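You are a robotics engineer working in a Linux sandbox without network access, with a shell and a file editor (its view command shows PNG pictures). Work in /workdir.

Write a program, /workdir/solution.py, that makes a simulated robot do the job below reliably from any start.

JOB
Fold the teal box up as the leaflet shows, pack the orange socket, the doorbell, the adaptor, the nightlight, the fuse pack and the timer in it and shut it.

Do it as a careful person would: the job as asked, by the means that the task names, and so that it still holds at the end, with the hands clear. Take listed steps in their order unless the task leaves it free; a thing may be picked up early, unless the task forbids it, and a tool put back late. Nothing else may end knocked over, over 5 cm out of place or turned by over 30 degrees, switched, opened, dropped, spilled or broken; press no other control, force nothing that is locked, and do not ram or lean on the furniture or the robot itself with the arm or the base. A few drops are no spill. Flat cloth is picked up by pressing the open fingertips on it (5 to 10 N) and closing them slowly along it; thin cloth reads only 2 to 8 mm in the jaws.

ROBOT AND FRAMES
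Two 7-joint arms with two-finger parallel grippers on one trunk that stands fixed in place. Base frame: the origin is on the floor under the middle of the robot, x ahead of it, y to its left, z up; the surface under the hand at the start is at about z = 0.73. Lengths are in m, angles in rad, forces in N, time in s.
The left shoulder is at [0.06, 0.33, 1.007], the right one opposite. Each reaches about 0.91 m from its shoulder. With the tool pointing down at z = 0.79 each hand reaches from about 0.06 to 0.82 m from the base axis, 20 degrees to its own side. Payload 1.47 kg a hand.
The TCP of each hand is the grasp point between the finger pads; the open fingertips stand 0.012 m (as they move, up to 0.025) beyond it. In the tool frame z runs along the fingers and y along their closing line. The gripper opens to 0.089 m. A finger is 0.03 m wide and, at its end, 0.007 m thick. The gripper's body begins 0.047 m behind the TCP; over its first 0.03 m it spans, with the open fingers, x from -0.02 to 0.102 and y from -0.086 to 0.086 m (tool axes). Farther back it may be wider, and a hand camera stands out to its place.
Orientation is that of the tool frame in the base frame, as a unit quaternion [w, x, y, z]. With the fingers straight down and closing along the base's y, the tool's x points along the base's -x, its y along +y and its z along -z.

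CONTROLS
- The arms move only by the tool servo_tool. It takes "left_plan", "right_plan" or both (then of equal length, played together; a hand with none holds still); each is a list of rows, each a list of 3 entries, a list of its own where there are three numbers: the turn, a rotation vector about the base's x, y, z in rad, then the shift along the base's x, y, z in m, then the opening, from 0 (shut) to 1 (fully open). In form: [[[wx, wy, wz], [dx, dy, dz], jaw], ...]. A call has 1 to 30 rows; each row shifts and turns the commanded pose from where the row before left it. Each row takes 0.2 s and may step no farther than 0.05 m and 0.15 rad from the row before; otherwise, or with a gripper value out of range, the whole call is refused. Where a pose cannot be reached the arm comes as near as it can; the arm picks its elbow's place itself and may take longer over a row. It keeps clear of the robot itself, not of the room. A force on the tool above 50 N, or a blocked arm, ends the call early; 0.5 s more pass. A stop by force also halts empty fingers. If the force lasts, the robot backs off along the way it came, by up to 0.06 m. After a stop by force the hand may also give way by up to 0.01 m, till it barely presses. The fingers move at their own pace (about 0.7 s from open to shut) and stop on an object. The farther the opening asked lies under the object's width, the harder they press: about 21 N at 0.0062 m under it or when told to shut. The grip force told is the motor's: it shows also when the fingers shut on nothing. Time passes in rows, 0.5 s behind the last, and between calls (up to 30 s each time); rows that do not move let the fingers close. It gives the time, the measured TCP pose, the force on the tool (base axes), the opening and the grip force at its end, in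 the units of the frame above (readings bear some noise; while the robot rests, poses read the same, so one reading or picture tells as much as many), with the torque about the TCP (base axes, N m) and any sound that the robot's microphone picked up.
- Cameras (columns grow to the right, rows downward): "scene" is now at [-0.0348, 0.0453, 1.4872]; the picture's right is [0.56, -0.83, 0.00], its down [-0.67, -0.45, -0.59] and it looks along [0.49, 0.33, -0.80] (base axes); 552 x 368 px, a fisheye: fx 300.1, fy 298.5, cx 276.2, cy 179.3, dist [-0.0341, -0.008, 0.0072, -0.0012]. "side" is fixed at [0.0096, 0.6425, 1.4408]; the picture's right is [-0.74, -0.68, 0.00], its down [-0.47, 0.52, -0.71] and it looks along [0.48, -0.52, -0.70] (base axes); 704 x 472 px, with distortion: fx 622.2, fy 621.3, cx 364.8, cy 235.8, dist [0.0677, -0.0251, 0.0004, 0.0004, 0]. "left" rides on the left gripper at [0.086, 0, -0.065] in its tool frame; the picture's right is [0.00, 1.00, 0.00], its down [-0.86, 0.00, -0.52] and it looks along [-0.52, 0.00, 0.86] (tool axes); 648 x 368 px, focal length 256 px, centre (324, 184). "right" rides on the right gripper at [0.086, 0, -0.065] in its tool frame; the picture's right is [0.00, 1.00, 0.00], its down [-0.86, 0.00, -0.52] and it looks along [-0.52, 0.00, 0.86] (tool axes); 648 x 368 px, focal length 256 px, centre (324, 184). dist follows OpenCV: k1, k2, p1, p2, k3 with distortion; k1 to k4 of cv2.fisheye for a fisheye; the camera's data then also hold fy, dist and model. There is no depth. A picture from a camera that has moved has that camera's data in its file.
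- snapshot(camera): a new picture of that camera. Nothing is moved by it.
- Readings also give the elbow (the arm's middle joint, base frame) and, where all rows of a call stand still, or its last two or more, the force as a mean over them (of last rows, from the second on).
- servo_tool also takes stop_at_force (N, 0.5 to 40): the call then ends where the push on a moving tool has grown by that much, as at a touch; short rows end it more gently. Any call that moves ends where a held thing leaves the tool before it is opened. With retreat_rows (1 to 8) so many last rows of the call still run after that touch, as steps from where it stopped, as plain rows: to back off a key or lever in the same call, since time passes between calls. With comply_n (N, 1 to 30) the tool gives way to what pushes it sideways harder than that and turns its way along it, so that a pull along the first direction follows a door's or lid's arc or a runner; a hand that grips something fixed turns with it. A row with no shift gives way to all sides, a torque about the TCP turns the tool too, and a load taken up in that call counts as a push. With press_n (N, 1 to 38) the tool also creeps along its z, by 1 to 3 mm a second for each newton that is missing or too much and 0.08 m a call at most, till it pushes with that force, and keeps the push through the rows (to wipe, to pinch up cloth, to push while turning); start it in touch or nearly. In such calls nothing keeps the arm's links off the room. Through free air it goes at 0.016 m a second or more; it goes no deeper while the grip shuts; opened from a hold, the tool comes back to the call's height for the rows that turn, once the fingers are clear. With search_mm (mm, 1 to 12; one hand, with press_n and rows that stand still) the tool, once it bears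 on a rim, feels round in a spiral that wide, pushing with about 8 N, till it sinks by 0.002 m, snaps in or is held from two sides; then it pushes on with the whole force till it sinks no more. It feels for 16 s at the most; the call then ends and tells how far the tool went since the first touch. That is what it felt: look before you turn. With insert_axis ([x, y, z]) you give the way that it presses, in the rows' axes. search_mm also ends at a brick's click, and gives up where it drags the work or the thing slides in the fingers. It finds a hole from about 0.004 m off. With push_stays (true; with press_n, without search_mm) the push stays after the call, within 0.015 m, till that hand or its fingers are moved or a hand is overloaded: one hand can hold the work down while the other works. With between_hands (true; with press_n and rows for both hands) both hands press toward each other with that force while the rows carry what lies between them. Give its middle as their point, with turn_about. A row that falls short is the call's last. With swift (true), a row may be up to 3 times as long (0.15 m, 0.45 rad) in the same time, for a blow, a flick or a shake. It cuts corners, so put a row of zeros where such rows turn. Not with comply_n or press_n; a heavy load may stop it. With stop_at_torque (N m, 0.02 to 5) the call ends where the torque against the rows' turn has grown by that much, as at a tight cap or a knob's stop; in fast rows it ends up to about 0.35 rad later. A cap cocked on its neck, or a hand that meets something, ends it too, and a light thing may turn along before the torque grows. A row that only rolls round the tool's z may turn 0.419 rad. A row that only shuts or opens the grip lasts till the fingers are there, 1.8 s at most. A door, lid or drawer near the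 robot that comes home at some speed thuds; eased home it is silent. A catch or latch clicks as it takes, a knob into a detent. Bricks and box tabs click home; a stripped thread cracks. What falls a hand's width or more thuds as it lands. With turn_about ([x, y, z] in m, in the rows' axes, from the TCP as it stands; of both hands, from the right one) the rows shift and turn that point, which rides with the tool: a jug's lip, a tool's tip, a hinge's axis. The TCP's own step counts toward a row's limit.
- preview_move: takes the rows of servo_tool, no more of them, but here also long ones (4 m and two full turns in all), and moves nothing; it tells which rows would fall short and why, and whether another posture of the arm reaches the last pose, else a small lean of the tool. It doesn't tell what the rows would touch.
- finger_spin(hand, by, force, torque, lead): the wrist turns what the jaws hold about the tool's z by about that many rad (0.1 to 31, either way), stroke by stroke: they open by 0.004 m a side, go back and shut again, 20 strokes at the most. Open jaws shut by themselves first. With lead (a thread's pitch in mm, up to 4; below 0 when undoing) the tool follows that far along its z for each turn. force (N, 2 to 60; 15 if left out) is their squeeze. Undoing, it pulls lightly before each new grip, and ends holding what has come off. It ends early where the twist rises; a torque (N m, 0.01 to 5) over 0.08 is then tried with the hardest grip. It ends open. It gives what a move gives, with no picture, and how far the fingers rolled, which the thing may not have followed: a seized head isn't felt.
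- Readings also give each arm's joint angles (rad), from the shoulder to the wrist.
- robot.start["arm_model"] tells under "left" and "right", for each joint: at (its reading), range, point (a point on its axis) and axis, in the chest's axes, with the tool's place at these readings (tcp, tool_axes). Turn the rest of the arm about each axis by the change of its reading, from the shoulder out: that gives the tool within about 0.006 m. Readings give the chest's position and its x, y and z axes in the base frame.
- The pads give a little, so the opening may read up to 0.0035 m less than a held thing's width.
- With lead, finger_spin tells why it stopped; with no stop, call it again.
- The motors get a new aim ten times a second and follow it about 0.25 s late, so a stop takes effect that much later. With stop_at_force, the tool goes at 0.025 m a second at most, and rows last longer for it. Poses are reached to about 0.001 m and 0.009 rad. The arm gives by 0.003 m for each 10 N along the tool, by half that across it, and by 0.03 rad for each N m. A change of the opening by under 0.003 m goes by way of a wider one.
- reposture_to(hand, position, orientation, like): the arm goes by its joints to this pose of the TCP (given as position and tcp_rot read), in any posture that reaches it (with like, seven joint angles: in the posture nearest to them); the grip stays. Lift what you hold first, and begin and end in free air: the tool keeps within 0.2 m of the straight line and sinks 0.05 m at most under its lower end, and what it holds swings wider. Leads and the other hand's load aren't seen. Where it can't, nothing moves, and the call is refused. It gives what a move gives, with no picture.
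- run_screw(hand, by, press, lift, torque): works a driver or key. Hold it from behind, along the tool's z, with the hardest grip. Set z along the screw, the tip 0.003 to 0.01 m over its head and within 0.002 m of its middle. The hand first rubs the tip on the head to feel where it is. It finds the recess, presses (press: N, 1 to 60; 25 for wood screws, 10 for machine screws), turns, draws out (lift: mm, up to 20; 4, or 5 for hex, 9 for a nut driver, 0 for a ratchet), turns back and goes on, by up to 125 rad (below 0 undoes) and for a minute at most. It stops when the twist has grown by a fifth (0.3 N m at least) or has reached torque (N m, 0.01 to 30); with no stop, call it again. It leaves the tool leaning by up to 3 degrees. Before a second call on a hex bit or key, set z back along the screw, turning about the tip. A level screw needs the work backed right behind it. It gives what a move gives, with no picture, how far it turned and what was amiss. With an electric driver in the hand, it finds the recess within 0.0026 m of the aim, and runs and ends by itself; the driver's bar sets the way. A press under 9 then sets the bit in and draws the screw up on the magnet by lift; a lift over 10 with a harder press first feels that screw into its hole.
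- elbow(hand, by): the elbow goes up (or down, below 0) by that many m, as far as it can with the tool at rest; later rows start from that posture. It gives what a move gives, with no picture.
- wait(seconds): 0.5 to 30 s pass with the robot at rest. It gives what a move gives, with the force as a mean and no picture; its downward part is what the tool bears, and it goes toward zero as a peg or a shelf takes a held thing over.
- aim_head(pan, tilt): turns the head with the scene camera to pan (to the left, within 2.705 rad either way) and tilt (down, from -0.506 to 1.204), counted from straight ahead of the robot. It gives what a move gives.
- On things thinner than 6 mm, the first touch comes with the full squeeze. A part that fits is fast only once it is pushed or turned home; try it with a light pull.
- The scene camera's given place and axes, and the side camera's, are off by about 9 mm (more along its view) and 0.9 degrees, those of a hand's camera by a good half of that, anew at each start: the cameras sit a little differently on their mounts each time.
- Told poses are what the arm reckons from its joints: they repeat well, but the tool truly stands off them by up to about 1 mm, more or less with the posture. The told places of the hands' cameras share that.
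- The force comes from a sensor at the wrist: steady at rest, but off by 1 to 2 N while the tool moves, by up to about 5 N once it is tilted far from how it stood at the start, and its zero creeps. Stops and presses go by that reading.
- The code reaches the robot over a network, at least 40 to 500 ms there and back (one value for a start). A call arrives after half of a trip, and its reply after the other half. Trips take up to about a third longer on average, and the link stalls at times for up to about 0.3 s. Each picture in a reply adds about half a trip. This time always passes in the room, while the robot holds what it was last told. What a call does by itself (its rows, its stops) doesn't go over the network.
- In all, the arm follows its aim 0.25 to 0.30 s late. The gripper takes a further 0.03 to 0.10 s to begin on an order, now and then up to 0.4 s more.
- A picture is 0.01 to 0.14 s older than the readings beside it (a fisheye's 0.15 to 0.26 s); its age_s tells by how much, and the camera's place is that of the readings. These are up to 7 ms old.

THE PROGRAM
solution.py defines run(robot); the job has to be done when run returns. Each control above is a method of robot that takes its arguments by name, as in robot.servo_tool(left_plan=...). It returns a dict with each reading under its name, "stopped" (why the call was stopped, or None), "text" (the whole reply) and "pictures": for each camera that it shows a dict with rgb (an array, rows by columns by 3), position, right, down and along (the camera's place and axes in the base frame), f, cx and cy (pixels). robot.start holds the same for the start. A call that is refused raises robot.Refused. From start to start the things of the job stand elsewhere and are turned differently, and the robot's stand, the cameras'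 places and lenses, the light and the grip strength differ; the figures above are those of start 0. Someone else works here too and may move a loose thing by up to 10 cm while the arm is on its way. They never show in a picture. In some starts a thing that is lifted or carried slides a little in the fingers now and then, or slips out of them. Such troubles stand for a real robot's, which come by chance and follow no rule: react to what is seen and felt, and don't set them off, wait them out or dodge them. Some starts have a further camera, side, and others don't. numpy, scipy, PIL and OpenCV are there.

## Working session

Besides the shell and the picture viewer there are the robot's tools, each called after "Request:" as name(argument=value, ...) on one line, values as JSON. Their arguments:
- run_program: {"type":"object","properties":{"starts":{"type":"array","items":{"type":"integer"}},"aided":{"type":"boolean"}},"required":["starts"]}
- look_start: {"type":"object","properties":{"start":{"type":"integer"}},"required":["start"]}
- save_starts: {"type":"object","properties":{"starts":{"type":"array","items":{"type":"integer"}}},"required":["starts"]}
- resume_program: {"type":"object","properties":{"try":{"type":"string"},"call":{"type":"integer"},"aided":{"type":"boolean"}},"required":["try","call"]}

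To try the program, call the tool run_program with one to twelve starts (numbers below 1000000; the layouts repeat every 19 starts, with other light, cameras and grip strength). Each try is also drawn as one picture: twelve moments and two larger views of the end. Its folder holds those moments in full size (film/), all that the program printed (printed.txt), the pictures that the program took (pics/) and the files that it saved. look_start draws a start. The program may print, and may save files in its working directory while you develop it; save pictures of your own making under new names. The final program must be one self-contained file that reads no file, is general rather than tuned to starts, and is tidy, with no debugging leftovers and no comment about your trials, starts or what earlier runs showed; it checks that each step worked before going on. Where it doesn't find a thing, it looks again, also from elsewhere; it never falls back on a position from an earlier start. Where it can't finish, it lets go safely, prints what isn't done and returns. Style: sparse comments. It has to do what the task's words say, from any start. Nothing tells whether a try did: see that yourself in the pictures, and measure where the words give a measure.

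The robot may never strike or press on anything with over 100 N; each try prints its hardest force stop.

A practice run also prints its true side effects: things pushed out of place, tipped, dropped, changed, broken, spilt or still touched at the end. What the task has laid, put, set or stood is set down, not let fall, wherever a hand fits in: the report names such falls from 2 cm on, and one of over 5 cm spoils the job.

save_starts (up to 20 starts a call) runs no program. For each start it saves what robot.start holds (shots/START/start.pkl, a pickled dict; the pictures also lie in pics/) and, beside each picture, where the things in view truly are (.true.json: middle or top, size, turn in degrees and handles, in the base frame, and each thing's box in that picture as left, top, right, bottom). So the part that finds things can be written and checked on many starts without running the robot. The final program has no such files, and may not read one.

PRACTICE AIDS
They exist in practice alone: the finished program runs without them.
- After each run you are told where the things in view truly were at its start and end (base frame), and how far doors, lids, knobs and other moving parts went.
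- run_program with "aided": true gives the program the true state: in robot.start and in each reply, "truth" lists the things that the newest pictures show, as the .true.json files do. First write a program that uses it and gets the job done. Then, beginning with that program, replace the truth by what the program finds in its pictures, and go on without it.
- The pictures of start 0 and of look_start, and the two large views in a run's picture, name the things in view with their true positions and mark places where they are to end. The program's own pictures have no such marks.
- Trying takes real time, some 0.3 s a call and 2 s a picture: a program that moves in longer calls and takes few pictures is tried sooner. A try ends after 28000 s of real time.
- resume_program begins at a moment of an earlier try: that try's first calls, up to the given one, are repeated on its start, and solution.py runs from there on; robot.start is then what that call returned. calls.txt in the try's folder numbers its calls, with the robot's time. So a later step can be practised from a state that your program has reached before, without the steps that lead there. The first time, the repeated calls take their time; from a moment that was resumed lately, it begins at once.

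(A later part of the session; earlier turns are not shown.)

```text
truly, at the start (base frame, m): teal box middle [0.525, -0.052, 0.731], turned -143.0 degrees; orange socket middle [0.406, 0.305, 0.74], turned 152.0 degrees; teal box inside top [0.526, -0.054, 0.733], turned -143.0 degrees; doorbell middle [0.426, 0.188, 0.74], turned 75.0 degrees; adaptor middle [0.531, 0.188, 0.74], turned -94.0 degrees; nightlight middle [0.677, 0.277, 0.74], turned 83.0 degrees; fuse pack middle [0.506, 0.318, 0.74], turned -30.0 degrees; timer middle [0.634, 0.158, 0.74], turned -35.0 degrees; teal box right side middle [0.432, -0.123, 0.731], turned to 0.0 degrees (shut 90.0, open 0.0); teal box right front ear middle [0.372, -0.044, 0.731], turned to -0.0 degrees (shut 90.0, open 0.0); teal box right back ear middle [0.492, -0.201, 0.731], turned to 0.0 degrees (shut 90.0, open 0.0); teal box front wall middle [0.465, 0.026, 0.731], turned to -0.0 degrees (shut 90.0, open 0.0); teal box back wall middle [0.585, -0.131, 0.731], turned to -0.0 degrees (shut 90.0, open 0.0); teal box wall top middle [0.448, 0.048, 0.731], turned to -0.0 degrees (shut 90.0, open 0.0); teal box inner wall middle [0.431, 0.07, 0.731], turned to -0.0 degrees (shut 90.0, open 0.0); teal box left side middle [0.617, 0.018, 0.731], turned to 0.0 degrees (shut 90.0, open 0.0)
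truly, at the end (base frame, m): teal box middle [0.375, 0.002, 0.731], turned -90.0 degrees; orange socket middle [0.426, -0.034, 0.743], turned 90.0 degrees; teal box inside top [0.377, 0.002, 0.733], turned -90.0 degrees; doorbell middle [0.333, -0.002, 0.743], turned -90.0 degrees; adaptor middle [0.369, -0.051, 0.743], turned -180.0 degrees; nightlight middle [0.426, 0.05, 0.743], turned -180.0 degrees; fuse pack middle [0.378, -0.001, 0.743], turned 90.0 degrees; timer middle [0.366, 0.052, 0.743], turned 0.0 degrees; teal box left lid wing middle [0.379, 0.09, 0.762], turned to 87.7 degrees (shut 90.0, open 0.0); teal box right lid wing middle [0.379, -0.086, 0.762], turned to 87.7 degrees (shut 90.0, open 0.0); teal box left side middle [0.375, 0.094, 0.756], turned to 89.4 degrees (shut 90.0, open 0.0); teal box right side middle [0.375, -0.09, 0.756], turned to 89.2 degrees (shut 90.0, open 0.0); teal box left back ear middle [0.446, 0.066, 0.756], turned to 89.4 degrees (shut 90.0, open 0.0); teal box right back ear middle [0.446, -0.062, 0.756], turned to 89.5 degrees (shut 90.0, open 0.0); teal box left front ear middle [0.304, 0.065, 0.756], turned to 89.6 degrees (shut 90.0, open 0.0); teal box right front ear middle [0.304, -0.06, 0.756], turned to 89.6 degrees (shut 90.0, open 0.0)
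truly, parts that move: teal box right side turns from 90 (shut) to 0 (open) degrees: 0 at the start, 0 to 136.1 on the way, 89.2 at the end; teal box right front ear turns from 90 (shut) to 0 (open) degrees: -0 at the start, -2.2 to 145.1 on the way, 89.6 at the end; teal box right back ear turns from 90 (shut) to 0 (open) degrees: 0 at the start, -2.3 to 161.9 on the way, 89.5 at the end; teal box front wall turns from 90 (shut) to 0 (open) degrees: -0 at the start, -0 to 90.8 on the way, 89.4 at the end; teal box back wall turns from 90 (shut) to 0 (open) degrees: -0 at the start, -0.4 to 89.9 on the way, 87.4 at the end; teal box wall top turns from 90 (shut) to 0 (open) degrees: -0 at the start, -0 to 97.4 on the way, 84.9 at the end; teal box inner wall turns from 90 (shut) to 0 (open) degrees: -0 at the start, -0 to 109.3 on the way, 94.2 at the end; teal box left side turns from 90 (shut) to 0 (open) degrees: 0 at the start, 0 to 136.5 on the way, 89.4 at the end

start 146: the program ran to its end; ended at 1218 s after 524 calls; force stops 0; side effects: none; picture: runs/071_start146/film.png
truly, at the start (base frame, m): teal box middle [0.41, -0.159, 0.732], turned -157.0 degrees; orange socket middle [0.334, 0.068, 0.74], turned -52.0 degrees; teal box inside top [0.411, -0.16, 0.733], turned -157.0 degrees; doorbell middle [0.49, 0.074, 0.74], turned -61.0 degrees; adaptor middle [0.481, 0.16, 0.74], turned -17.0 degrees; nightlight middle [0.54, 0.254, 0.74], turned -79.0 degrees; fuse pack middle [0.382, 0.199, 0.74], turned 5.0 degrees; timer middle [0.576, 0.052, 0.74], turned 31.0 degrees; teal box left side middle [0.517, -0.114, 0.732], turned to -0.0 degrees (shut 90.0, open 0.0); teal box left back ear middle [0.555, -0.205, 0.732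], turned to -0.0 degrees (shut 90.0, open 0.0); teal box back wall middle [0.448, -0.25, 0.732], turned to -0.1 degrees (shut 90.0, open 0.0); teal box left front ear middle [0.479, -0.022, 0.732], turned to -0.0 degrees (shut 90.0, open 0.0); teal box front wall middle [0.372, -0.068, 0.732], turned to -0.0 degrees (shut 90.0, open 0.0); teal box wall top middle [0.361, -0.042, 0.732], turned to 0.0 degrees (shut 90.0, open 0.0); teal box left lid wing middle [0.583, -0.298, 0.731], turned to 0.0 degrees (shut 90.0, open 0.0); teal box lid middle [0.484, -0.336, 0.731], turned to 0.1 degrees (shut 90.0, open 0.0)
truly, at the end (base frame, m): teal box middle [0.333, 0.002, 0.731], turned -90.0 degrees; orange socket middle [0.383, -0.033, 0.743], turned 90.0 degrees; teal box inside top [0.334, 0.002, 0.733], turned -90.0 degrees; doorbell middle [0.286, -0.003, 0.743], turned -90.0 degrees; adaptor middle [0.326, -0.052, 0.743], turned 180.0 degrees; nightlight middle [0.383, 0.052, 0.743], turned 179.0 degrees; fuse pack middle [0.331, -0.002, 0.743], turned 90.0 degrees; timer middle [0.32, 0.053, 0.743], turned 0.0 degrees; teal box right lid wing middle [0.336, -0.086, 0.762], turned to 87.7 degrees (shut 90.0, open 0.0); teal box left lid wing middle [0.337, 0.089, 0.762], turned to 87.7 degrees (shut 90.0, open 0.0); teal box right side middle [0.333, -0.09, 0.756], turned to 89.2 degrees (shut 90.0, open 0.0); teal box left side middle [0.333, 0.093, 0.756], turned to 89.2 degrees (shut 90.0, open 0.0); teal box right back ear middle [0.403, -0.063, 0.756], turned to 89.9 degrees (shut 90.0, open 0.0); teal box left back ear middle [0.404, 0.066, 0.756], turned to 89.4 degrees (shut 90.0, open 0.0); teal box right front ear middle [0.262, -0.061, 0.756], turned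 to 89.6 degrees (shut 90.0, open 0.0); teal box left front ear middle [0.262, 0.064, 0.756], turned to 89.6 degrees (shut 90.0, open 0.0)
truly, parts that move: teal box left side turns from 90 (shut) to 0 (open) degrees: -0 at the start, -0 to 135.1 on the way, 89.2 at the end; teal box left back ear turns from 90 (shut) to 0 (open) degrees: -0 at the start, -1 to 158.2 on the way, 89.4 at the end; teal box back wall turns from 90 (shut) to 0 (open) degrees: -0.1 at the start, -0.8 to 89.6 on the way, 87.6 at the end; teal box left front ear turns from 90 (shut) to 0 (open) degrees: -0 at the start, -1 to 145.3 on the way, 89.6 at the end; teal box front wall turns from 90 (shut) to 0 (open) degrees: -0 at the start, -0.1 to 90.7 on the way, 89.4 at the end; teal box wall top turns from 90 (shut) to 0 (open) degrees: 0 at the start, -0.1 to 97.3 on the way, 84 at the end; teal box left lid wing turns from 90 (shut) to 0 (open) degrees: 0 at the start, 0 to 107.9 on the way, 87.7 at the end; teal box lid turns from 90 (shut) to 0 (open) degrees: 0.1 at the start, -0.3 to 92.2 on the way, 92.2 at the end

start 147: the program ran to its end; ended at 1103 s after 473 calls; force stops 0; side effects: none; picture: runs/071_start147/film.png
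truly, at the start (base frame, m): teal box middle [0.446, -0.164, 0.731], turned 167.0 degrees; orange socket middle [0.497, 0.214, 0.74], turned -79.0 degrees; teal box inside top [0.445, -0.166, 0.733], turned 167.0 degrees; doorbell middle [0.391, 0.175, 0.74], turned -14.0 degrees; adaptor middle [0.555, 0.126, 0.74], turned -80.0 degrees; nightlight middle [0.326, 0.082, 0.74], turned 151.0 degrees; fuse pack middle [0.462, 0.103, 0.74], turned 34.0 degrees; timer middle [0.647, 0.193, 0.74], turned -143.0 degrees; box leaflet middle [0.776, -0.16, 0.863], turned -79.0 degrees; teal box left side middle [0.559, -0.19, 0.731], turned to 0.0 degrees (shut 90.0, open 0.0); teal box left front ear middle [0.581, -0.093, 0.731], turned to -0.0 degrees (shut 90.0, open 0.0); teal box left back ear middle [0.536, -0.286, 0.731], turned to 0.0 degrees (shut 90.0, open 0.0); teal box front wall middle [0.468, -0.068, 0.731], turned to -0.0 degrees (shut 90.0, open 0.0); teal box back wall middle [0.423, -0.26, 0.731], turned to -0.0 degrees (shut 90.0, open 0.0); teal box left lid wing middle [0.504, -0.378, 0.731], turned to 0.0 degrees (shut 90.0, open 0.0); teal box wall top middle [0.474, -0.041, 0.731], turned to -0.0 degrees (shut 90.0, open 0.0)
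truly, at the end (base frame, m): teal box middle [0.376, 0.0, 0.731], turned -90.0 degrees; orange socket middle [0.426, -0.036, 0.743], turned 90.0 degrees; teal box inside top [0.377, 0.0, 0.733], turned -90.0 degrees; doorbell middle [0.334, -0.004, 0.743], turned -90.0 degrees; adaptor middle [0.368, -0.054, 0.743], turned 180.0 degrees; nightlight middle [0.427, 0.046, 0.743], turned -180.0 degrees; fuse pack middle [0.378, -0.003, 0.743], turned -90.0 degrees; timer middle [0.365, 0.049, 0.743], turned 0.0 degrees; teal box left lid wing middle [0.38, 0.088, 0.762], turned to 87.8 degrees (shut 90.0, open 0.0); teal box right lid wing middle [0.38, -0.088, 0.762], turned to 87.7 degrees (shut 90.0, open 0.0); teal box left side middle [0.376, 0.092, 0.756], turned to 89.7 degrees (shut 90.0, open 0.0); teal box right side middle [0.376, -0.092, 0.756], turned to 89.3 degrees (shut 90.0, open 0.0); teal box right back ear middle [0.447, -0.064, 0.756], turned to 89.4 degrees (shut 90.0, open 0.0); teal box left back ear middle [0.447, 0.064, 0.756], turned to 89.4 degrees (shut 90.0, open 0.0); teal box left front ear middle [0.305, 0.062, 0.756], turned to 89.6 degrees (shut 90.0, open 0.0); teal box right front ear middle [0.305, -0.063, 0.756], turned to 89.6 degrees (shut 90.0, open 0.0)
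truly, parts that move: teal box left side turns from 90 (shut) to 0 (open) degrees: 0 at the start, 0 to 135.7 on the way, 89.7 at the end; teal box left front ear turns from 90 (shut) to 0 (open) degrees: -0 at the start, -1.7 to 146.1 on the way, 89.6 at the end; teal box left back ear turns from 90 (shut) to 0 (open) degrees: 0 at the start, -1.8 to 162.1 on the way, 89.4 at the end; teal box front wall turns from 90 (shut) to 0 (open) degrees: -0 at the start, -0 to 90.8 on the way, 89.4 at the end; teal box back wall turns from 90 (shut) to 0 (open) degrees: -0 at the start, -0.3 to 87.9 on the way, 87.4 at the end; teal box left lid wing turns from 90 (shut) to 0 (open) degrees: 0 at the start, -0.2 to 107.5 on the way, 87.8 at the end; teal box wall top turns from 90 (shut) to 0 (open) degrees: -0 at the start, -0 to 97.5 on the way, 85.1 at the end; teal box right side turns from 90 (shut) to 0 (open) degrees: 0 at the start, 0 to 138.1 on the way, 89.3 at the end

start 148: the program ran to its end; ended at 1213 s after 482 calls; force stops 0; side effects: none; picture: runs/071_start148/film.png
truly, at the start (base frame, m): teal box middle [0.343, -0.042, 0.731], turned 170.0 degrees; orange socket middle [0.301, 0.166, 0.743], turned 61.0 degrees; teal box inside top [0.343, -0.043, 0.733], turned 170.0 degrees; doorbell middle [0.36, 0.364, 0.74], turned -77.0 degrees; adaptor middle [0.226, 0.138, 0.74], turned -162.0 degrees; nightlight middle [0.5, 0.165, 0.74], turned -63.0 degrees; fuse pack middle [0.417, 0.244, 0.74], turned -154.0 degrees; timer middle [0.624, 0.219, 0.74], turned 176.0 degrees; teal box left side middle [0.457, -0.061, 0.732], turned to -0.0 degrees (shut 90.0, open 0.0); teal box back wall middle [0.326, -0.139, 0.731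], turned to -0.0 degrees (shut 90.0, open 0.0); teal box front wall middle [0.359, 0.056, 0.732], turned to 0.0 degrees (shut 90.0, open 0.0); teal box left back ear middle [0.441, -0.158, 0.731], turned to 0.0 degrees (shut 90.0, open 0.0); teal box left front ear middle [0.474, 0.038, 0.732], turned to -0.0 degrees (shut 90.0, open 0.0); teal box wall top middle [0.364, 0.083, 0.732], turned to -0.0 degrees (shut 90.0, open 0.0); teal box inner wall middle [0.368, 0.11, 0.731], turned to -0.0 degrees (shut 90.0, open 0.0); teal box right side middle [0.228, -0.023, 0.731], turned to 0.0 degrees (shut 90.0, open 0.0)
truly, at the end (base frame, m): teal box middle [0.336, -0.001, 0.731], turned -91.0 degrees; orange socket middle [0.386, -0.039, 0.743], turned 89.0 degrees; teal box inside top [0.338, -0.001, 0.733], turned -91.0 degrees; doorbell middle [0.288, -0.005, 0.743], turned -90.0 degrees; adaptor middle [0.33, -0.055, 0.743], turned 179.0 degrees; nightlight middle [0.388, 0.05, 0.743], turned 180.0 degrees; fuse pack middle [0.337, -0.005, 0.743], turned 89.0 degrees; timer middle [0.326, 0.051, 0.743], turned -1.0 degrees; teal box left lid wing middle [0.34, 0.087, 0.767], turned to 87.6 degrees (shut 90.0, open 0.0); teal box right lid wing middle [0.338, -0.089, 0.767], turned to 87.5 degrees (shut 90.0, open 0.0); teal box left side middle [0.337, 0.091, 0.756], turned to 89.3 degrees (shut 90.0, open 0.0); teal box right side middle [0.335, -0.093, 0.756], turned to 88.9 degrees (shut 90.0, open 0.0); teal box left back ear middle [0.408, 0.062, 0.756], turned to 89.4 degrees (shut 90.0, open 0.0); teal box right back ear middle [0.406, -0.066, 0.756], turned to 89.4 degrees (shut 90.0, open 0.0); teal box right front ear middle [0.264, -0.063, 0.757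], turned to 89.6 degrees (shut 90.0, open 0.0); teal box left front ear middle [0.266, 0.062, 0.756], turned to 89.6 degrees (shut 90.0, open 0.0)
truly, parts that move: teal box left side turns from 90 (shut) to 0 (open) degrees: -0 at the start, -0 to 134.8 on the way, 89.3 at the end; teal box back wall turns from 90 (shut) to 0 (open) degrees: -0 at the start, -0.3 to 90.5 on the way, 87.1 at the end; teal box front wall turns from 90 (shut) to 0 (open) degrees: 0 at the start, 0 to 91.2 on the way, 89.4 at the end; teal box left back ear turns from 90 (shut) to 0 (open) degrees: 0 at the start, -0.7 to 159.5 on the way, 89.4 at the end; teal box left front ear turns from 90 (shut) to 0 (open) degrees: -0 at the start, -0.7 to 145.9 on the way, 89.6 at the end; teal box wall top turns from 90 (shut) to 0 (open) degrees: -0 at the start, -0 to 97.6 on the way, 84.7 at the end; teal box inner wall turns from 90 (shut) to 0 (open) degrees: -0 at the start, -0 to 109.3 on the way, 94.4 at the end; teal box right side turns from 90 (shut) to 0 (open) degrees: 0 at the start, 0 to 137.3 on the way, 88.9 at the end
Trouble while trying to tuck the flap in: the flap does not go in

start 149: the program ran to its end; ended at 1116 s after 501 calls; force stops 0; side effects: none; picture: runs/071_start149/film.png
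truly, at the start (base frame, m): teal box middle [0.402, 0.022, 0.731], turned -154.0 degrees; orange socket middle [0.325, 0.209, 0.74], turned -152.0 degrees; teal box inside top [0.403, 0.02, 0.733], turned -154.0 degrees; doorbell middle [0.557, 0.164, 0.74], turned -104.0 degrees; adaptor middle [0.645, 0.248, 0.74], turned 165.0 degrees; nightlight middle [0.278, 0.352, 0.74], turned 3.0 degrees; fuse pack middle [0.504, 0.29, 0.74], turned 30.0 degrees; timer middle [0.438, 0.189, 0.743], turned -67.0 degrees; teal box left side middle [0.506, 0.073, 0.731], turned to -0.0 degrees (shut 90.0, open 0.0); teal box back wall middle [0.445, -0.067, 0.731], turned to -0.0 degrees (shut 90.0, open 0.0); teal box left back ear middle [0.549, -0.016, 0.731], turned to 0.0 degrees (shut 90.0, open 0.0); teal box front wall middle [0.358, 0.11, 0.731], turned to -0.0 degrees (shut 90.0, open 0.0); teal box left front ear middle [0.462, 0.162, 0.731], turned to -0.0 degrees (shut 90.0, open 0.0); teal box wall top middle [0.346, 0.135, 0.731], turned to -0.0 degrees (shut 90.0, open 0.0); teal box lid middle [0.486, -0.151, 0.731], turned to 0.0 degrees (shut 90.0, open 0.0); teal box right side middle [0.298, -0.029, 0.731], turned to 0.0 degrees (shut 90.0, open 0.0)
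truly, at the end (base frame, m): teal box middle [0.358, 0.002, 0.731], turned -90.0 degrees; orange socket middle [0.407, -0.034, 0.743], turned -90.0 degrees; teal box inside top [0.36, 0.002, 0.733], turned -90.0 degrees; doorbell middle [0.313, -0.003, 0.743], turned -91.0 degrees; adaptor middle [0.351, -0.05, 0.743], turned 179.0 degrees; nightlight middle [0.409, 0.051, 0.743], turned 179.0 degrees; fuse pack middle [0.358, -0.001, 0.743], turned 90.0 degrees; timer middle [0.345, 0.051, 0.743], turned 0.0 degrees; teal box left lid wing middle [0.363, 0.09, 0.762], turned to 87.8 degrees (shut 90.0, open 0.0); teal box right lid wing middle [0.362, -0.086, 0.762], turned to 87.7 degrees (shut 90.0, open 0.0); teal box left side middle [0.359, 0.094, 0.756], turned to 89.4 degrees (shut 90.0, open 0.0); teal box right side middle [0.358, -0.09, 0.756], turned to 89.2 degrees (shut 90.0, open 0.0); teal box left front ear middle [0.288, 0.065, 0.756], turned to 89.6 degrees (shut 90.0, open 0.0); teal box left back ear middle [0.43, 0.066, 0.756], turned to 89.4 degrees (shut 90.0, open 0.0); teal box right front ear middle [0.287, -0.06, 0.756], turned to 89.6 degrees (shut 90.0, open 0.0); teal box lid middle [0.366, 0.002, 0.781], turned to 92.5 degrees (shut 90.0, open 0.0)
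truly, parts that move: teal box left side turns from 90 (shut) to 0 (open) degrees: -0 at the start, -0 to 134.2 on the way, 89.4 at the end; teal box back wall turns from 90 (shut) to 0 (open) degrees: -0 at the start, -0.5 to 90.4 on the way, 87.4 at the end; teal box left back ear turns from 90 (shut) to 0 (open) degrees: 0 at the start, -0.1 to 159.2 on the way, 89.4 at the end; teal box front wall turns from 90 (shut) to 0 (open) degrees: -0 at the start, -0 to 90.7 on the way, 89.4 at the end; teal box left front ear turns from 90 (shut) to 0 (open) degrees: -0 at the start, -0.1 to 144.7 on the way, 89.6 at the end; teal box wall top turns from 90 (shut) to 0 (open) degrees: -0 at the start, -0.1 to 97.2 on the way, 84.5 at the end; teal box lid turns from 90 (shut) to 0 (open) degrees: 0 at the start, -0.3 to 92.5 on the way, 92.5 at the end; teal box right side turns from 90 (shut) to 0 (open) degrees: 0 at the start, 0 to 138.8 on the way, 89.2 at the end

start 150: the program ran to its end; ended at 1101 s after 511 calls; force stops 0; side effects: none; picture: runs/071_start150/film.png
truly, at the start (base frame, m): teal box middle [0.386, -0.214, 0.731], turned 171.0 degrees; orange socket middle [0.26, -0.008, 0.74], turned 7.0 degrees; teal box inside top [0.386, -0.216, 0.733], turned 171.0 degrees; doorbell middle [0.46, 0.031, 0.74], turned 75.0 degrees; adaptor middle [0.487, 0.135, 0.74], turned 49.0 degrees; nightlight middle [0.575, -0.054, 0.74], turned -81.0 degrees; fuse pack middle [0.525, 0.246, 0.74], turned -121.0 degrees; timer middle [0.327, 0.145, 0.74], turned 136.0 degrees; teal box front wall middle [0.402, -0.117, 0.731], turned to -0.0 degrees (shut 90.0, open 0.0); teal box wall top middle [0.406, -0.089, 0.731], turned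 to -0.0 degrees (shut 90.0, open 0.0); teal box left front ear middle [0.517, -0.134, 0.731], turned to -0.0 degrees (shut 90.0, open 0.0); teal box inner wall middle [0.41, -0.062, 0.731], turned to -0.0 degrees (shut 90.0, open 0.0); teal box left side middle [0.501, -0.233, 0.731], turned to 0.0 degrees (shut 90.0, open 0.0); teal box right front ear middle [0.287, -0.098, 0.731], turned to -0.0 degrees (shut 90.0, open 0.0); teal box right side middle [0.272, -0.196, 0.731], turned to 0.0 degrees (shut 90.0, open 0.0); teal box back wall middle [0.371, -0.312, 0.731], turned to -0.0 degrees (shut 90.0, open 0.0)
truly, at the end (base frame, m): teal box middle [0.375, -0.001, 0.731], turned -91.0 degrees; orange socket middle [0.426, -0.037, 0.743], turned -91.0 degrees; teal box inside top [0.377, -0.001, 0.733], turned -91.0 degrees; doorbell middle [0.333, -0.005, 0.743], turned -91.0 degrees; adaptor middle [0.369, -0.056, 0.743], turned 179.0 degrees; nightlight middle [0.427, 0.05, 0.743], turned 179.0 degrees; timer middle [0.367, 0.052, 0.743], turned -1.0 degrees; teal box left lid wing middle [0.381, 0.087, 0.762], turned to 87.8 degrees (shut 90.0, open 0.0); teal box right lid wing middle [0.378, -0.088, 0.762], turned to 87.7 degrees (shut 90.0, open 0.0); teal box left side middle [0.377, 0.091, 0.756], turned to 89.6 degrees (shut 90.0, open 0.0); teal box right side middle [0.374, -0.092, 0.756], turned to 89.2 degrees (shut 90.0, open 0.0); teal box left back ear middle [0.447, 0.062, 0.756], turned to 89.4 degrees (shut 90.0, open 0.0); teal box right back ear middle [0.445, -0.066, 0.756], turned to 89.5 degrees (shut 90.0, open 0.0); teal box left front ear middle [0.305, 0.063, 0.756], turned to 89.6 degrees (shut 90.0, open 0.0); teal box right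 front ear middle [0.303, -0.062, 0.756], turned to 89.6 degrees (shut 90.0, open 0.0); teal box lid middle [0.382, -0.001, 0.781], turned to 92.5 degrees (shut 90.0, open 0.0)
truly, parts that move: teal box front wall turns from 90 (shut) to 0 (open) degrees: -0 at the start, -0 to 90.5 on the way, 89.4 at the end; teal box wall top turns from 90 (shut) to 0 (open) degrees: -0 at the start, -0.1 to 97.5 on the way, 84.4 at the end; teal box left front ear turns from 90 (shut) to 0 (open) degrees: -0 at the start, -0.5 to 144.7 on the way, 89.6 at the end; teal box inner wall turns from 90 (shut) to 0 (open) degrees: -0 at the start, -0 to 109.3 on the way, 94.7 at the end; teal box left side turns from 90 (shut) to 0 (open) degrees: 0 at the start, 0 to 134.7 on the way, 89.6 at the end; teal box right front ear turns from 90 (shut) to 0 (open) degrees: -0 at the start, -4.9 to 145.8 on the way, 89.6 at the end; teal box right side turns from 90 (shut) to 0 (open) degrees: 0 at the start, 0 to 137.9 on the way, 89.2 at the end; teal box back wall turns from 90 (shut) to 0 (open) degrees: -0 at the start, -0.5 to 90.5 on the way, 87.4 at the end

start 151: the program ran to its end; ended at 1013 s after 452 calls; force stops 0; side effects: none; picture: runs/071_start151/film.png
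truly, at the start (base frame, m): teal box middle [0.434, -0.07, 0.731], turned 176.0 degrees; orange socket middle [0.421, 0.162, 0.74], turned 11.0 degrees; teal box inside top [0.434, -0.072, 0.733], turned 176.0 degrees; doorbell middle [0.477, 0.298, 0.74], turned -66.0 degrees; adaptor middle [0.375, 0.316, 0.74], turned 89.0 degrees; nightlight middle [0.652, 0.225, 0.74], turned -63.0 degrees; fuse pack middle [0.553, 0.176, 0.74], turned -64.0 degrees; timer middle [0.663, 0.132, 0.74], turned 130.0 degrees; teal box back wall middle [0.427, -0.169, 0.731], turned to -0.0 degrees (shut 90.0, open 0.0); teal box left side middle [0.55, -0.078, 0.731], turned to 0.0 degrees (shut 90.0, open 0.0); teal box left back ear middle [0.542, -0.176, 0.731], turned to 0.0 degrees (shut 90.0, open 0.0); teal box right side middle [0.318, -0.062, 0.731], turned to 0.0 degrees (shut 90.0, open 0.0); teal box front wall middle [0.441, 0.028, 0.731], turned to -0.0 degrees (shut 90.0, open 0.0); teal box right back ear middle [0.311, -0.16, 0.731], turned to 0.0 degrees (shut 90.0, open 0.0); teal box lid middle [0.42, -0.262, 0.731], turned to 0.0 degrees (shut 90.0, open 0.0); teal box wall top middle [0.442, 0.056, 0.731], turned to -0.0 degrees (shut 90.0, open 0.0)
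truly, at the end (base frame, m): teal box middle [0.366, 0.0, 0.731], turned -90.0 degrees; orange socket middle [0.417, -0.035, 0.743], turned 89.0 degrees; teal box inside top [0.368, 0.0, 0.733], turned -90.0 degrees; doorbell middle [0.32, -0.005, 0.743], turned -90.0 degrees; adaptor middle [0.362, -0.055, 0.743], turned 180.0 degrees; nightlight middle [0.418, 0.05, 0.743], turned -180.0 degrees; fuse pack middle [0.366, -0.004, 0.743], turned 90.0 degrees; timer middle [0.356, 0.05, 0.743], turned 0.0 degrees; teal box left lid wing middle [0.371, 0.088, 0.762], turned to 87.8 degrees (shut 90.0, open 0.0); teal box right lid wing middle [0.37, -0.088, 0.762], turned to 87.7 degrees (shut 90.0, open 0.0); teal box left side middle [0.366, 0.092, 0.756], turned to 89.5 degrees (shut 90.0, open 0.0); teal box right side middle [0.366, -0.092, 0.756], turned to 89.3 degrees (shut 90.0, open 0.0); teal box left back ear middle [0.437, 0.064, 0.756], turned to 89.4 degrees (shut 90.0, open 0.0); teal box right back ear middle [0.437, -0.065, 0.756], turned to 89.5 degrees (shut 90.0, open 0.0); teal box left front ear middle [0.296, 0.062, 0.756], turned to 89.6 degrees (shut 90.0, open 0.0); teal box right front ear middle [0.295, -0.063, 0.756], turned to 89.6 degrees (shut 90.0, open 0.0)
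truly, parts that move: teal box back wall turns from 90 (shut) to 0 (open) degrees: -0 at the start, -0.3 to 87.9 on the way, 87.4 at the end; teal box left side turns from 90 (shut) to 0 (open) degrees: 0 at the start, 0 to 136.1 on the way, 89.5 at the end; teal box left back ear turns from 90 (shut) to 0 (open) degrees: 0 at the start, -2.3 to 159.9 on the way, 89.4 at the end; teal box right side turns from 90 (shut) to 0 (open) degrees: 0 at the start, 0 to 136.7 on the way, 89.3 at the end; teal box front wall turns from 90 (shut) to 0 (open) degrees: -0 at the start, -0 to 90.9 on the way, 89.4 at the end; teal box right back ear turns from 90 (shut) to 0 (open) degrees: 0 at the start, -3.2 to 160.1 on the way, 89.5 at the end; teal box lid turns from 90 (shut) to 0 (open) degrees: 0 at the start, -0.3 to 92.8 on the way, 92.8 at the end; teal box wall top turns from 90 (shut) to 0 (open) degrees: -0 at the start, -0.1 to 97.4 on the way, 84.2 at the end

start 159: the program ran to its end; ended at 963 s after 402 calls; force stops 0; side effects: none; picture: runs/071_start159/film.png
truly, at the start (base frame, m): teal box middle [0.486, -0.064, 0.731], turned -167.0 degrees; orange socket middle [0.313, 0.351, 0.74], turned -70.0 degrees; teal box inside top [0.486, -0.066, 0.733], turned -167.0 degrees; doorbell middle [0.642, 0.293, 0.74], turned -94.0 degrees; adaptor middle [0.452, 0.156, 0.74], turned 91.0 degrees; nightlight middle [0.577, 0.421, 0.74], turned -6.0 degrees; fuse pack middle [0.498, 0.321, 0.74], turned -10.0 degrees; timer middle [0.527, 0.201, 0.74], turned -22.0 degrees; teal box right front ear middle [0.35, 0.006, 0.731], turned to -0.0 degrees (shut 90.0, open 0.0); teal box right side middle [0.372, -0.091, 0.731],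 turned to 0.0 degrees (shut 90.0, open 0.0); teal box front wall middle [0.463, 0.032, 0.731], turned to -0.0 degrees (shut 90.0, open 0.0); teal box wall top middle [0.457, 0.059, 0.731], turned to -0.0 degrees (shut 90.0, open 0.0); teal box inner wall middle [0.45, 0.086, 0.731], turned to -0.0 degrees (shut 90.0, open 0.0); teal box right back ear middle [0.395, -0.187, 0.731], turned to 0.0 degrees (shut 90.0, open 0.0); teal box back wall middle [0.508, -0.161, 0.731], turned to -0.0 degrees (shut 90.0, open 0.0); teal box left front ear middle [0.576, 0.059, 0.731], turned to -0.0 degrees (shut 90.0, open 0.0)
truly, at the end (base frame, m): teal box middle [0.373, 0.001, 0.731], turned -90.0 degrees; orange socket middle [0.423, -0.035, 0.743], turned -90.0 degrees; teal box inside top [0.374, 0.001, 0.733], turned -90.0 degrees; doorbell middle [0.326, -0.002, 0.743], turned -90.0 degrees; adaptor middle [0.368, -0.05, 0.743], turned -180.0 degrees; nightlight middle [0.424, 0.051, 0.743], turned -179.0 degrees; fuse pack middle [0.373, -0.001, 0.743], turned 90.0 degrees; timer middle [0.362, 0.051, 0.743], turned 0.0 degrees; teal box right lid wing middle [0.378, -0.086, 0.761], turned to 87.7 degrees (shut 90.0, open 0.0); teal box left lid wing middle [0.376, 0.089, 0.761], turned to 87.8 degrees (shut 90.0, open 0.0); teal box right side middle [0.373, -0.09, 0.756], turned to 89.3 degrees (shut 90.0, open 0.0); teal box left side middle [0.372, 0.093, 0.756], turned to 89.4 degrees (shut 90.0, open 0.0); teal box right back ear middle [0.444, -0.062, 0.756], turned to 89.6 degrees (shut 90.0, open 0.0); teal box left back ear middle [0.443, 0.066, 0.756], turned to 89.4 degrees (shut 90.0, open 0.0); teal box right front ear middle [0.302, -0.062, 0.756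], turned to 89.6 degrees (shut 90.0, open 0.0); teal box left front ear middle [0.301, 0.063, 0.756], turned to 89.6 degrees (shut 90.0, open 0.0)
truly, parts that move: teal box right front ear turns from 90 (shut) to 0 (open) degrees: -0 at the start, -3.5 to 145 on the way, 89.6 at the end; teal box right side turns from 90 (shut) to 0 (open) degrees: 0 at the start, 0 to 137.1 on the way, 89.3 at the end; teal box front wall turns from 90 (shut) to 0 (open) degrees: -0 at the start, -0 to 91 on the way, 89.4 at the end; teal box wall top turns from 90 (shut) to 0 (open) degrees: -0 at the start, -0.1 to 97.6 on the way, 84.1 at the end; teal box inner wall turns from 90 (shut) to 0 (open) degrees: -0 at the start, -0 to 108.5 on the way, 95 at the end; teal box right back ear turns from 90 (shut) to 0 (open) degrees: 0 at the start, -3.7 to 161.8 on the way, 89.6 at the end; teal box back wall turns from 90 (shut) to 0 (open) degrees: -0 at the start, -0.4 to 90.5 on the way, 87.4 at the end; teal box left front ear turns from 90 (shut) to 0 (open) degrees: -0 at the start, -0.6 to 146.3 on the way, 89.6 at the end

start 160: the program ran to its end; ended at 1155 s after 495 calls; force stops 0; side effects: none; picture: runs/071_start160/film.png
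truly, at the start (base frame, m): teal box middle [0.486, -0.1, 0.731], turned -175.0 degrees; orange socket middle [0.351, 0.178, 0.74], turned -78.0 degrees; teal box inside top [0.486, -0.102, 0.733], turned -175.0 degrees; doorbell middle [0.588, 0.111, 0.74], turned -89.0 degrees; adaptor middle [0.427, 0.145, 0.74], turned 151.0 degrees; nightlight middle [0.709, 0.194, 0.74], turned -143.0 degrees; fuse pack middle [0.473, 0.288, 0.74], turned -175.0 degrees; timer middle [0.54, 0.338, 0.74], turned 21.0 degrees; teal box left side middle [0.602, -0.09, 0.731], turned to 0.0 degrees (shut 90.0, open 0.0); teal box front wall middle [0.478, -0.002, 0.731], turned to -0.0 degrees (shut 90.0, open 0.0); teal box back wall middle [0.495, -0.199, 0.731], turned to -0.0 degrees (shut 90.0, open 0.0); box leaflet middle [0.765, -0.094, 0.863], turned -83.0 degrees; teal box left front ear middle [0.593, 0.009, 0.731], turned to -0.0 degrees (shut 90.0, open 0.0); teal box left back ear middle [0.61, -0.188, 0.731], turned to 0.0 degrees (shut 90.0, open 0.0); teal box wall top middle [0.475, 0.026, 0.731], turned to -0.0 degrees (shut 90.0, open 0.0); teal box inner wall middle [0.473, 0.053, 0.731], turned to -0.0 degrees (shut 90.0, open 0.0)
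truly, at the end (base frame, m): teal box middle [0.373, -0.001, 0.731], turned -90.0 degrees; orange socket middle [0.424, -0.037, 0.743], turned 90.0 degrees; teal box inside top [0.375, -0.001, 0.733], turned -90.0 degrees; doorbell middle [0.332, -0.005, 0.743], turned -89.0 degrees; adaptor middle [0.368, -0.055, 0.743], turned 180.0 degrees; nightlight middle [0.424, 0.047, 0.743], turned -180.0 degrees; fuse pack middle [0.375, -0.005, 0.743], turned -90.0 degrees; timer middle [0.363, 0.052, 0.743], turned 0.0 degrees; teal box right lid wing middle [0.378, -0.088, 0.762], turned to 87.7 degrees (shut 90.0, open 0.0); teal box left lid wing middle [0.377, 0.087, 0.762], turned to 87.8 degrees (shut 90.0, open 0.0); teal box right side middle [0.374, -0.093, 0.756], turned to 89.2 degrees (shut 90.0, open 0.0); teal box left side middle [0.373, 0.091, 0.756], turned to 89.5 degrees (shut 90.0, open 0.0); teal box right back ear middle [0.444, -0.065, 0.756], turned to 89.5 degrees (shut 90.0, open 0.0); teal box left back ear middle [0.444, 0.064, 0.756], turned to 89.4 degrees (shut 90.0, open 0.0); teal box right front ear middle [0.303, -0.064, 0.756], turned to 89.6 degrees (shut 90.0, open 0.0); teal box left front ear middle [0.302, 0.061, 0.756], turned to 89.6 degrees (shut 90.0, open 0.0)
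truly, parts that move: teal box left side turns from 90 (shut) to 0 (open) degrees: 0 at the start, 0 to 135.2 on the way, 89.5 at the end; teal box front wall turns from 90 (shut) to 0 (open) degrees: -0 at the start, -0 to 90.9 on the way, 89.4 at the end; teal box back wall turns from 90 (shut) to 0 (open) degrees: -0 at the start, -0.3 to 90.5 on the way, 87.4 at the end; teal box left front ear turns from 90 (shut) to 0 (open) degrees: -0 at the start, -1.1 to 147.6 on the way, 89.6 at the end; teal box left back ear turns from 90 (shut) to 0 (open) degrees: 0 at the start, -1.2 to 160.3 on the way, 89.4 at the end; teal box wall top turns from 90 (shut) to 0 (open) degrees: -0 at the start, -0 to 97.8 on the way, 85 at the end; teal box inner wall turns from 90 (shut) to 0 (open) degrees: -0 at the start, -0 to 109.5 on the way, 94.2 at the end; teal box right side turns from 90 (shut) to 0 (open) degrees: 0 at the start, 0 to 136.3 on the way, 89.2 at the end
Trouble while trying to tuck the flap in: the left hand cannot reach its place
```

```bash
cd /workdir && W=130 dev/lg 071 'FAILED|NOT DONE|LOST|MOVED|False|PRINT|Error|toppled' | cut -c1-140 | head -70; echo; sed -n '/^== 15/,$p' runs/071_start148/log.txt | sed 's/ J\[[^]]*\]//g' | cut -c1-200; grep 'spot fuse' runs/071_start150/log.txt | tail -2
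```

```text
## runs/071_start142
   spot orange socket False 
## runs/071_start143
   spot fuse pack False 
   spot doorbell True MOVED 51 [348.3 263.4] 180
   spot fuse pack True fallen v375 0s up MOVED 92 [453.3 238.9] 139
## runs/071_start144
   PRINT Trouble while trying to fold and lock the front wall: the inner wall does not close against the front wall
   NOT DONE
   NOT DONE
   spot doorbell True fallen v403 0s up MOVED 55 [359.1 255. ] 96
## runs/071_start145
   spot nightlight True MOVED 86 [644.1 195.3] -9
## runs/071_start146
   spot fuse pack True MOVED 61 [432.4 166.3] 93
   spot orange socket False fallen v354 0s up 
   toppled orange socket True flat True->True fallen v352,354,357 1s share 0.51 box[348.6   0.8   9.9] up[0.  1.4 9.9] size[90 37 
   spot fuse pack False fallen v416 0s up 
   spot fuse pack True fallen v418 0s up MOVED 35 [429.1 269.6] 97
   toppled fuse pack True flat True->True fallen v416,418,420 1s share 0.68 box[266.7 -92.4   8.4] up[ 0.9  0.1 10. ] size[50 34 2
## runs/071_start147
   spot timer False 
## runs/071_start148
   spot adaptor False 
   spot adaptor False 
   spot adaptor False 
   PRINT Trouble while trying to tuck the flap in: the flap does not go in
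## runs/071_start149
   spot nightlight True fallen v321 0s up MOVED 24 [338.1 189. ] 91
   spot timer True fallen v441 0s up MOVED 90 [400.1 266.7] -128
## runs/071_start150
## runs/071_start151
## runs/071_start159
## runs/071_start160
   spot adaptor False 
   spot adaptor True MOVED 88 [452.3 431. ] -135
   PRINT Trouble while trying to tuck the flap in: the left hand cannot reach its place
   NOT DONE

== 15 lower the lid call 446 t 1093
[448 1100] lower_lid:1789 |l [ 137.8 -209.6  121.2] e[-0.3  0.7  0.5] F[ 1.4  0.6 -2. ] g70.7 |r [-138.1 -210.7  121.4] e[ 0.1 -0.3  0.7] F[-0.3 -0.7  0.3] g70.7
[449 1104] lower_lid:1790 |l [  90.3 -201.7  129.1] e[ 2.2 -1.3 -0.3] F[ 4.7  0.6 -1.9] g51.2 |r [ -89.7 -200.3  128.9] e[-1.5  0.1 -0.5] F[-3.5 -0.6 -0.5] g51.2
[450 1109] lower_lid:1791 |l [ 99.1 -18.3 140.2] e[ 0.9 -1.1  0.4] F[4.2 0.7 0.8] g31.2 |r [-99.6 -17.8 140.2] e[-1.4 -0.6  0.4] F[-3.6 -0.4  1.8] g31.2
[451 1113] lower_lid:1792 |l [99.3  1.8 92.3] e[ 1.4 -0.9 -0.5] F[4.4 0.4 0.6] g39.5 |r [-99.2   2.9  92.5] e[-1.4  0.2 -0.3] F[-2.3  0.1  1.4] g40.0
[453 1137] lower_lid:1796 |l [124.3  -5.1 161.5] e[ 0.5 -1.1 -1.3] F[ 1.3  0.4 -0.1] g54.5 |r [-124.5   -4.   162.1] e[-0.7 -0.  -0.7] F[-0.4 -0.5  0.2] g54.8
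[456 1144] look_across:1760 |l [170.9  -1.4 191. ] e[ 0.9 -1.4 -1. ] F[0.8 0.  0. ] g88.5 |r [-170.6   -0.5  191.1] e[-0.6 -0.5 -0.9] F[ 0.2 -0.5  0.1] g88.7 || right hand out of reach, approached as 
   fit 458 [338.   -1.3] 89.4 sup((449), 525) 3s  fw=90 wt=87 iw=92 bw=90 l=66 lf=62 ls=89 llw=88 lfe=89 lbe=88 rs=90 rlw=88 rfe=89 rbe=87
== 16 tuck the flap in call 458 t 1144
[461 1159] tuck_flap:1832 |l [ 47.5 122.8 210.1] e[-0.4  0.9  0.5] F[1.1 0.3 2.3] g0.0 |r [ -0.3 -56.9 116.5] e[-0.3  0.1  0.2] F[ 0.3 -0.6 -0.1] g88.7
[463 1164] tuck_flap:1835 |r [ -0.8 -53.3  65.2] e[-0.8 -0.6  0.6] F[-1.1 -2.1  1.6] g81.5
[464 1172] tuck_flap:1836 |l [ 7.5 72.9 99.9] e[ 0.2  1.4 -0.7] F[1.4 4.5 0.9] g0.0
[466 1176] tuck_flap:1838 |l [ 7.1 75.7 83.1] e[-0.2  0.8 -0.1] F[0.6 5.2 0.7] g0.0 |r [ -0.1 -51.   62.7] e[-0.1 -0.9  0.9] F[-0.6 -4.8  1.7] g79.3
[467 1179] tuck_flap:1840 |l [  7.5 105.1 139.5] e[ 0.2 -1.3 -0.2] F[0.8 0.2 0.9] g0.0
[468 1182] tuck_flap:1841 |l [  0.1  46.4 122.8] e[ 0.1 -1.6  0.5] F[0.7 0.1 0.2] g0.0
[469 1184] tuck_flap:1842 |l [-0.1 46.8 86.4] e[0. 0. 0.] F[ 0.1 -0.5  1.8] g0.0 || touch
   PRINT Trouble while trying to tuck the flap in: the flap does not go in
[470 1186] let_go:1030 |r [  0.1 -49.4  61.8] e[ 0.1  0.7 -0. ] F[-0.2 -0.4 -0.3] g86.0
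[471 1188] let_go:1031 |r [ -0.3 -71.9 100.1] e[-0.3  1.4 -0.3] F[-0.4 -0.5 -0.3] g86.0
[472 1190] let_go:1032 |r [ -0.3 -72.7 179.5] e[-0.3  0.6 -0.5] F[-0.1 -0.5 -0.2] g86.0
[473 1192] let_go:1030 |l [-0.4 46.9 87. ] e[-0.3  0.1  0.6] F[-0.5  0.3  1.8] g8.0
[474 1194] let_go:1031 |l [  0.4  46.4 131.1] e[ 0.5 -0.5 -0.3] F[ 0.4 -0.1  0. ] g8.0
[475 1196] let_go:1032 |l [ -0.3  46.9 179.8] e[-0.2  0.  -0.2] F[ 0.7 -0.4 -0.1] g8.0
[480 1212] look_across:1760 |l [170.   -0.4 191.7] e[ 0.  -0.4 -0.3] F[0.6 0.2 0. ] g88.5 |r [-170.1    0.9  191.6] e[-0.1  0.9 -0.4] F[ 0.  -0.7 -0.2] g88.7 || left hand out of reach, approached as f
   fit 482 [336.5  -0.8] 89.3 sup((439), 471) 3s  fw=90 wt=87 iw=92 bw=87 l=89 lf=61 ls=90 llw=88 lfe=89 lbe=89 rs=90 rlw=88 rfe=89 rbe=87
== END 482 1211.6
   spot fuse pack True [550.2 274.6] 0
   spot fuse pack True [380.1  -3.7] -0 tray[-4.4 -1.2  3. ]
```

```bash
cd /workdir && for d in runs/06[2-5]* runs/071*; do echo -n "${d:5} "; grep -E 'tuck_flap' $d/log.txt | sed 's/ J\[[^]]*\]//g' | grep -B1 -m1 'touch' | tail -1 | sed 's/.*|l //' | cut -c1-70 | tr '\n' ' '; grep ' fit ' $d/log.txt | tail -1 | grep -o 'bw=[0-9/]* l=[0-9/]*' | tr '\n' ' ';  grep -A0 -E 'roll_front|tuck_flap' $d/log.txt | grep -o 'g[0-9.]* J' | sed -n 1p; done | grep touch | cut -c1-120; sed -n '/^== 16/,$p' runs/071_start149/log.txt | sed 's/ J\[[^]]*\]//g' | cut -c1-200; ls runs/071_start148/film; python3 dev/v.py 071_start148:481,482 071_start149:500,501 c=2 w=640
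```

```text
062_start96 [ -0.2  48.1 107.3] e[0. 0. 0.] F[1.8 1.2 3.9] g0.0 || touch g0.0 J
063_start108 [ -0.3  47.8 110.7] e[0. 0. 0.] F[ 1.1 -0.1  3. ] g0.0 || touch g0.0 J
064_start121 [ 0.1 48.3 86.5] e[0. 0. 0.] F[ 1.2 -0.1  1.9] g0.0 || touch g0.0 J
064_start122 [ -0.7  47.9 103.2] e[0. 0. 0.] F[ 1.1 -0.2  2.1] g0.0 || touch g0.0 J
064_start124 [ 0.9 48.1 88.9] e[0. 0. 0.] F[2.  0.5 5. ] g0.0 || touch g0.0 J
071_start148 [-0.1 46.8 86.4] e[0. 0. 0.] F[ 0.1 -0.5  1.8] g0.0 || touch bw=87 l=89 g2.7 J
== 16 tuck the flap in call 481 t 1030
[485 1045] tuck_flap:1832 |l [ 48.5 123.5 211. ] e[0.5 1.6 1.4] F[ 0.7 -0.3  0.3] g0.0 |r [ -0.6 -56.8 115.7] e[-0.6  0.2 -0.6] F[-0.7  0.6  1.6] g88.6
[487 1050] tuck_flap:1835 |r [  0.3 -52.8  65.5] e[ 0.3 -0.1  0.9] F[-0.9  0.8  2.6] g80.8
[488 1057] tuck_flap:1836 |l [ 6.5 73.6 99.9] e[-0.8  2.2 -0.7] F[1.1 3.6 0.5] g0.0
[489 1059] tuck_flap:1838 |l [ 6.5 76.4 82.2] e[-0.8  1.5 -1. ] F[0.9 3.2 0.4] g0.0 |r [ -0.3 -52.5  62.6] e[-0.3 -2.3  0.8] F[-0.7 -3.5  2.1] g79.4
[491 1063] tuck_flap:1840 |l [  7.5 105.6 139.3] e[ 0.2 -0.7 -0.4] F[ 0.8 -0.2  0.3] g0.0
[492 1065] tuck_flap:1841 |l [  0.4  47.2 122.5] e[ 0.4 -0.8  0.2] F[ 0.3 -0.1  0.7] g0.0
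[493 1068] tuck_flap:1842 |l [-0.1 47.7 76.6] e[-0.1 -0.3  0.3] F[0.2 0.4 2.2] g0.0
[495 1104] tuck_flap:1845 |l [129.7  47.4 164.7] e[-0.3 -0.6  0.4] F[0.2 0.  0.5] g0.0 |r [-130.   -82.   182.5] e[-0.  -1.9  0.7] F[-0.2  0.6  1.2] g78.0
[499 1116] look_across:1760 |l [169.5  -0.6 192.4] e[-0.5 -0.6  0.4] F[-0.   0.1  0.8] g88.9 |r [-170.    -1.8  192.7] e[-0.  -1.8  0.7] F[-0.3  0.5  1.3] g88.9
   fit 501 [358.3   2.5] 89.6 sup((467), 497) 2s  fw=90 wt=87 iw=92 bw=87 l=93 lf=89 ls=90 llw=88 lfe=89 lbe=92 rs=90 rlw=88 rfe=89 rbe=91
== END 501 1115.5
00_0s.png
01_44s.png
02_86s.png
03_131s.png
04_187s.png
05_261s.png
06_396s.png
07_560s.png
08_794s.png
09_935s.png
10_1093s.png
11_1213s.png
```

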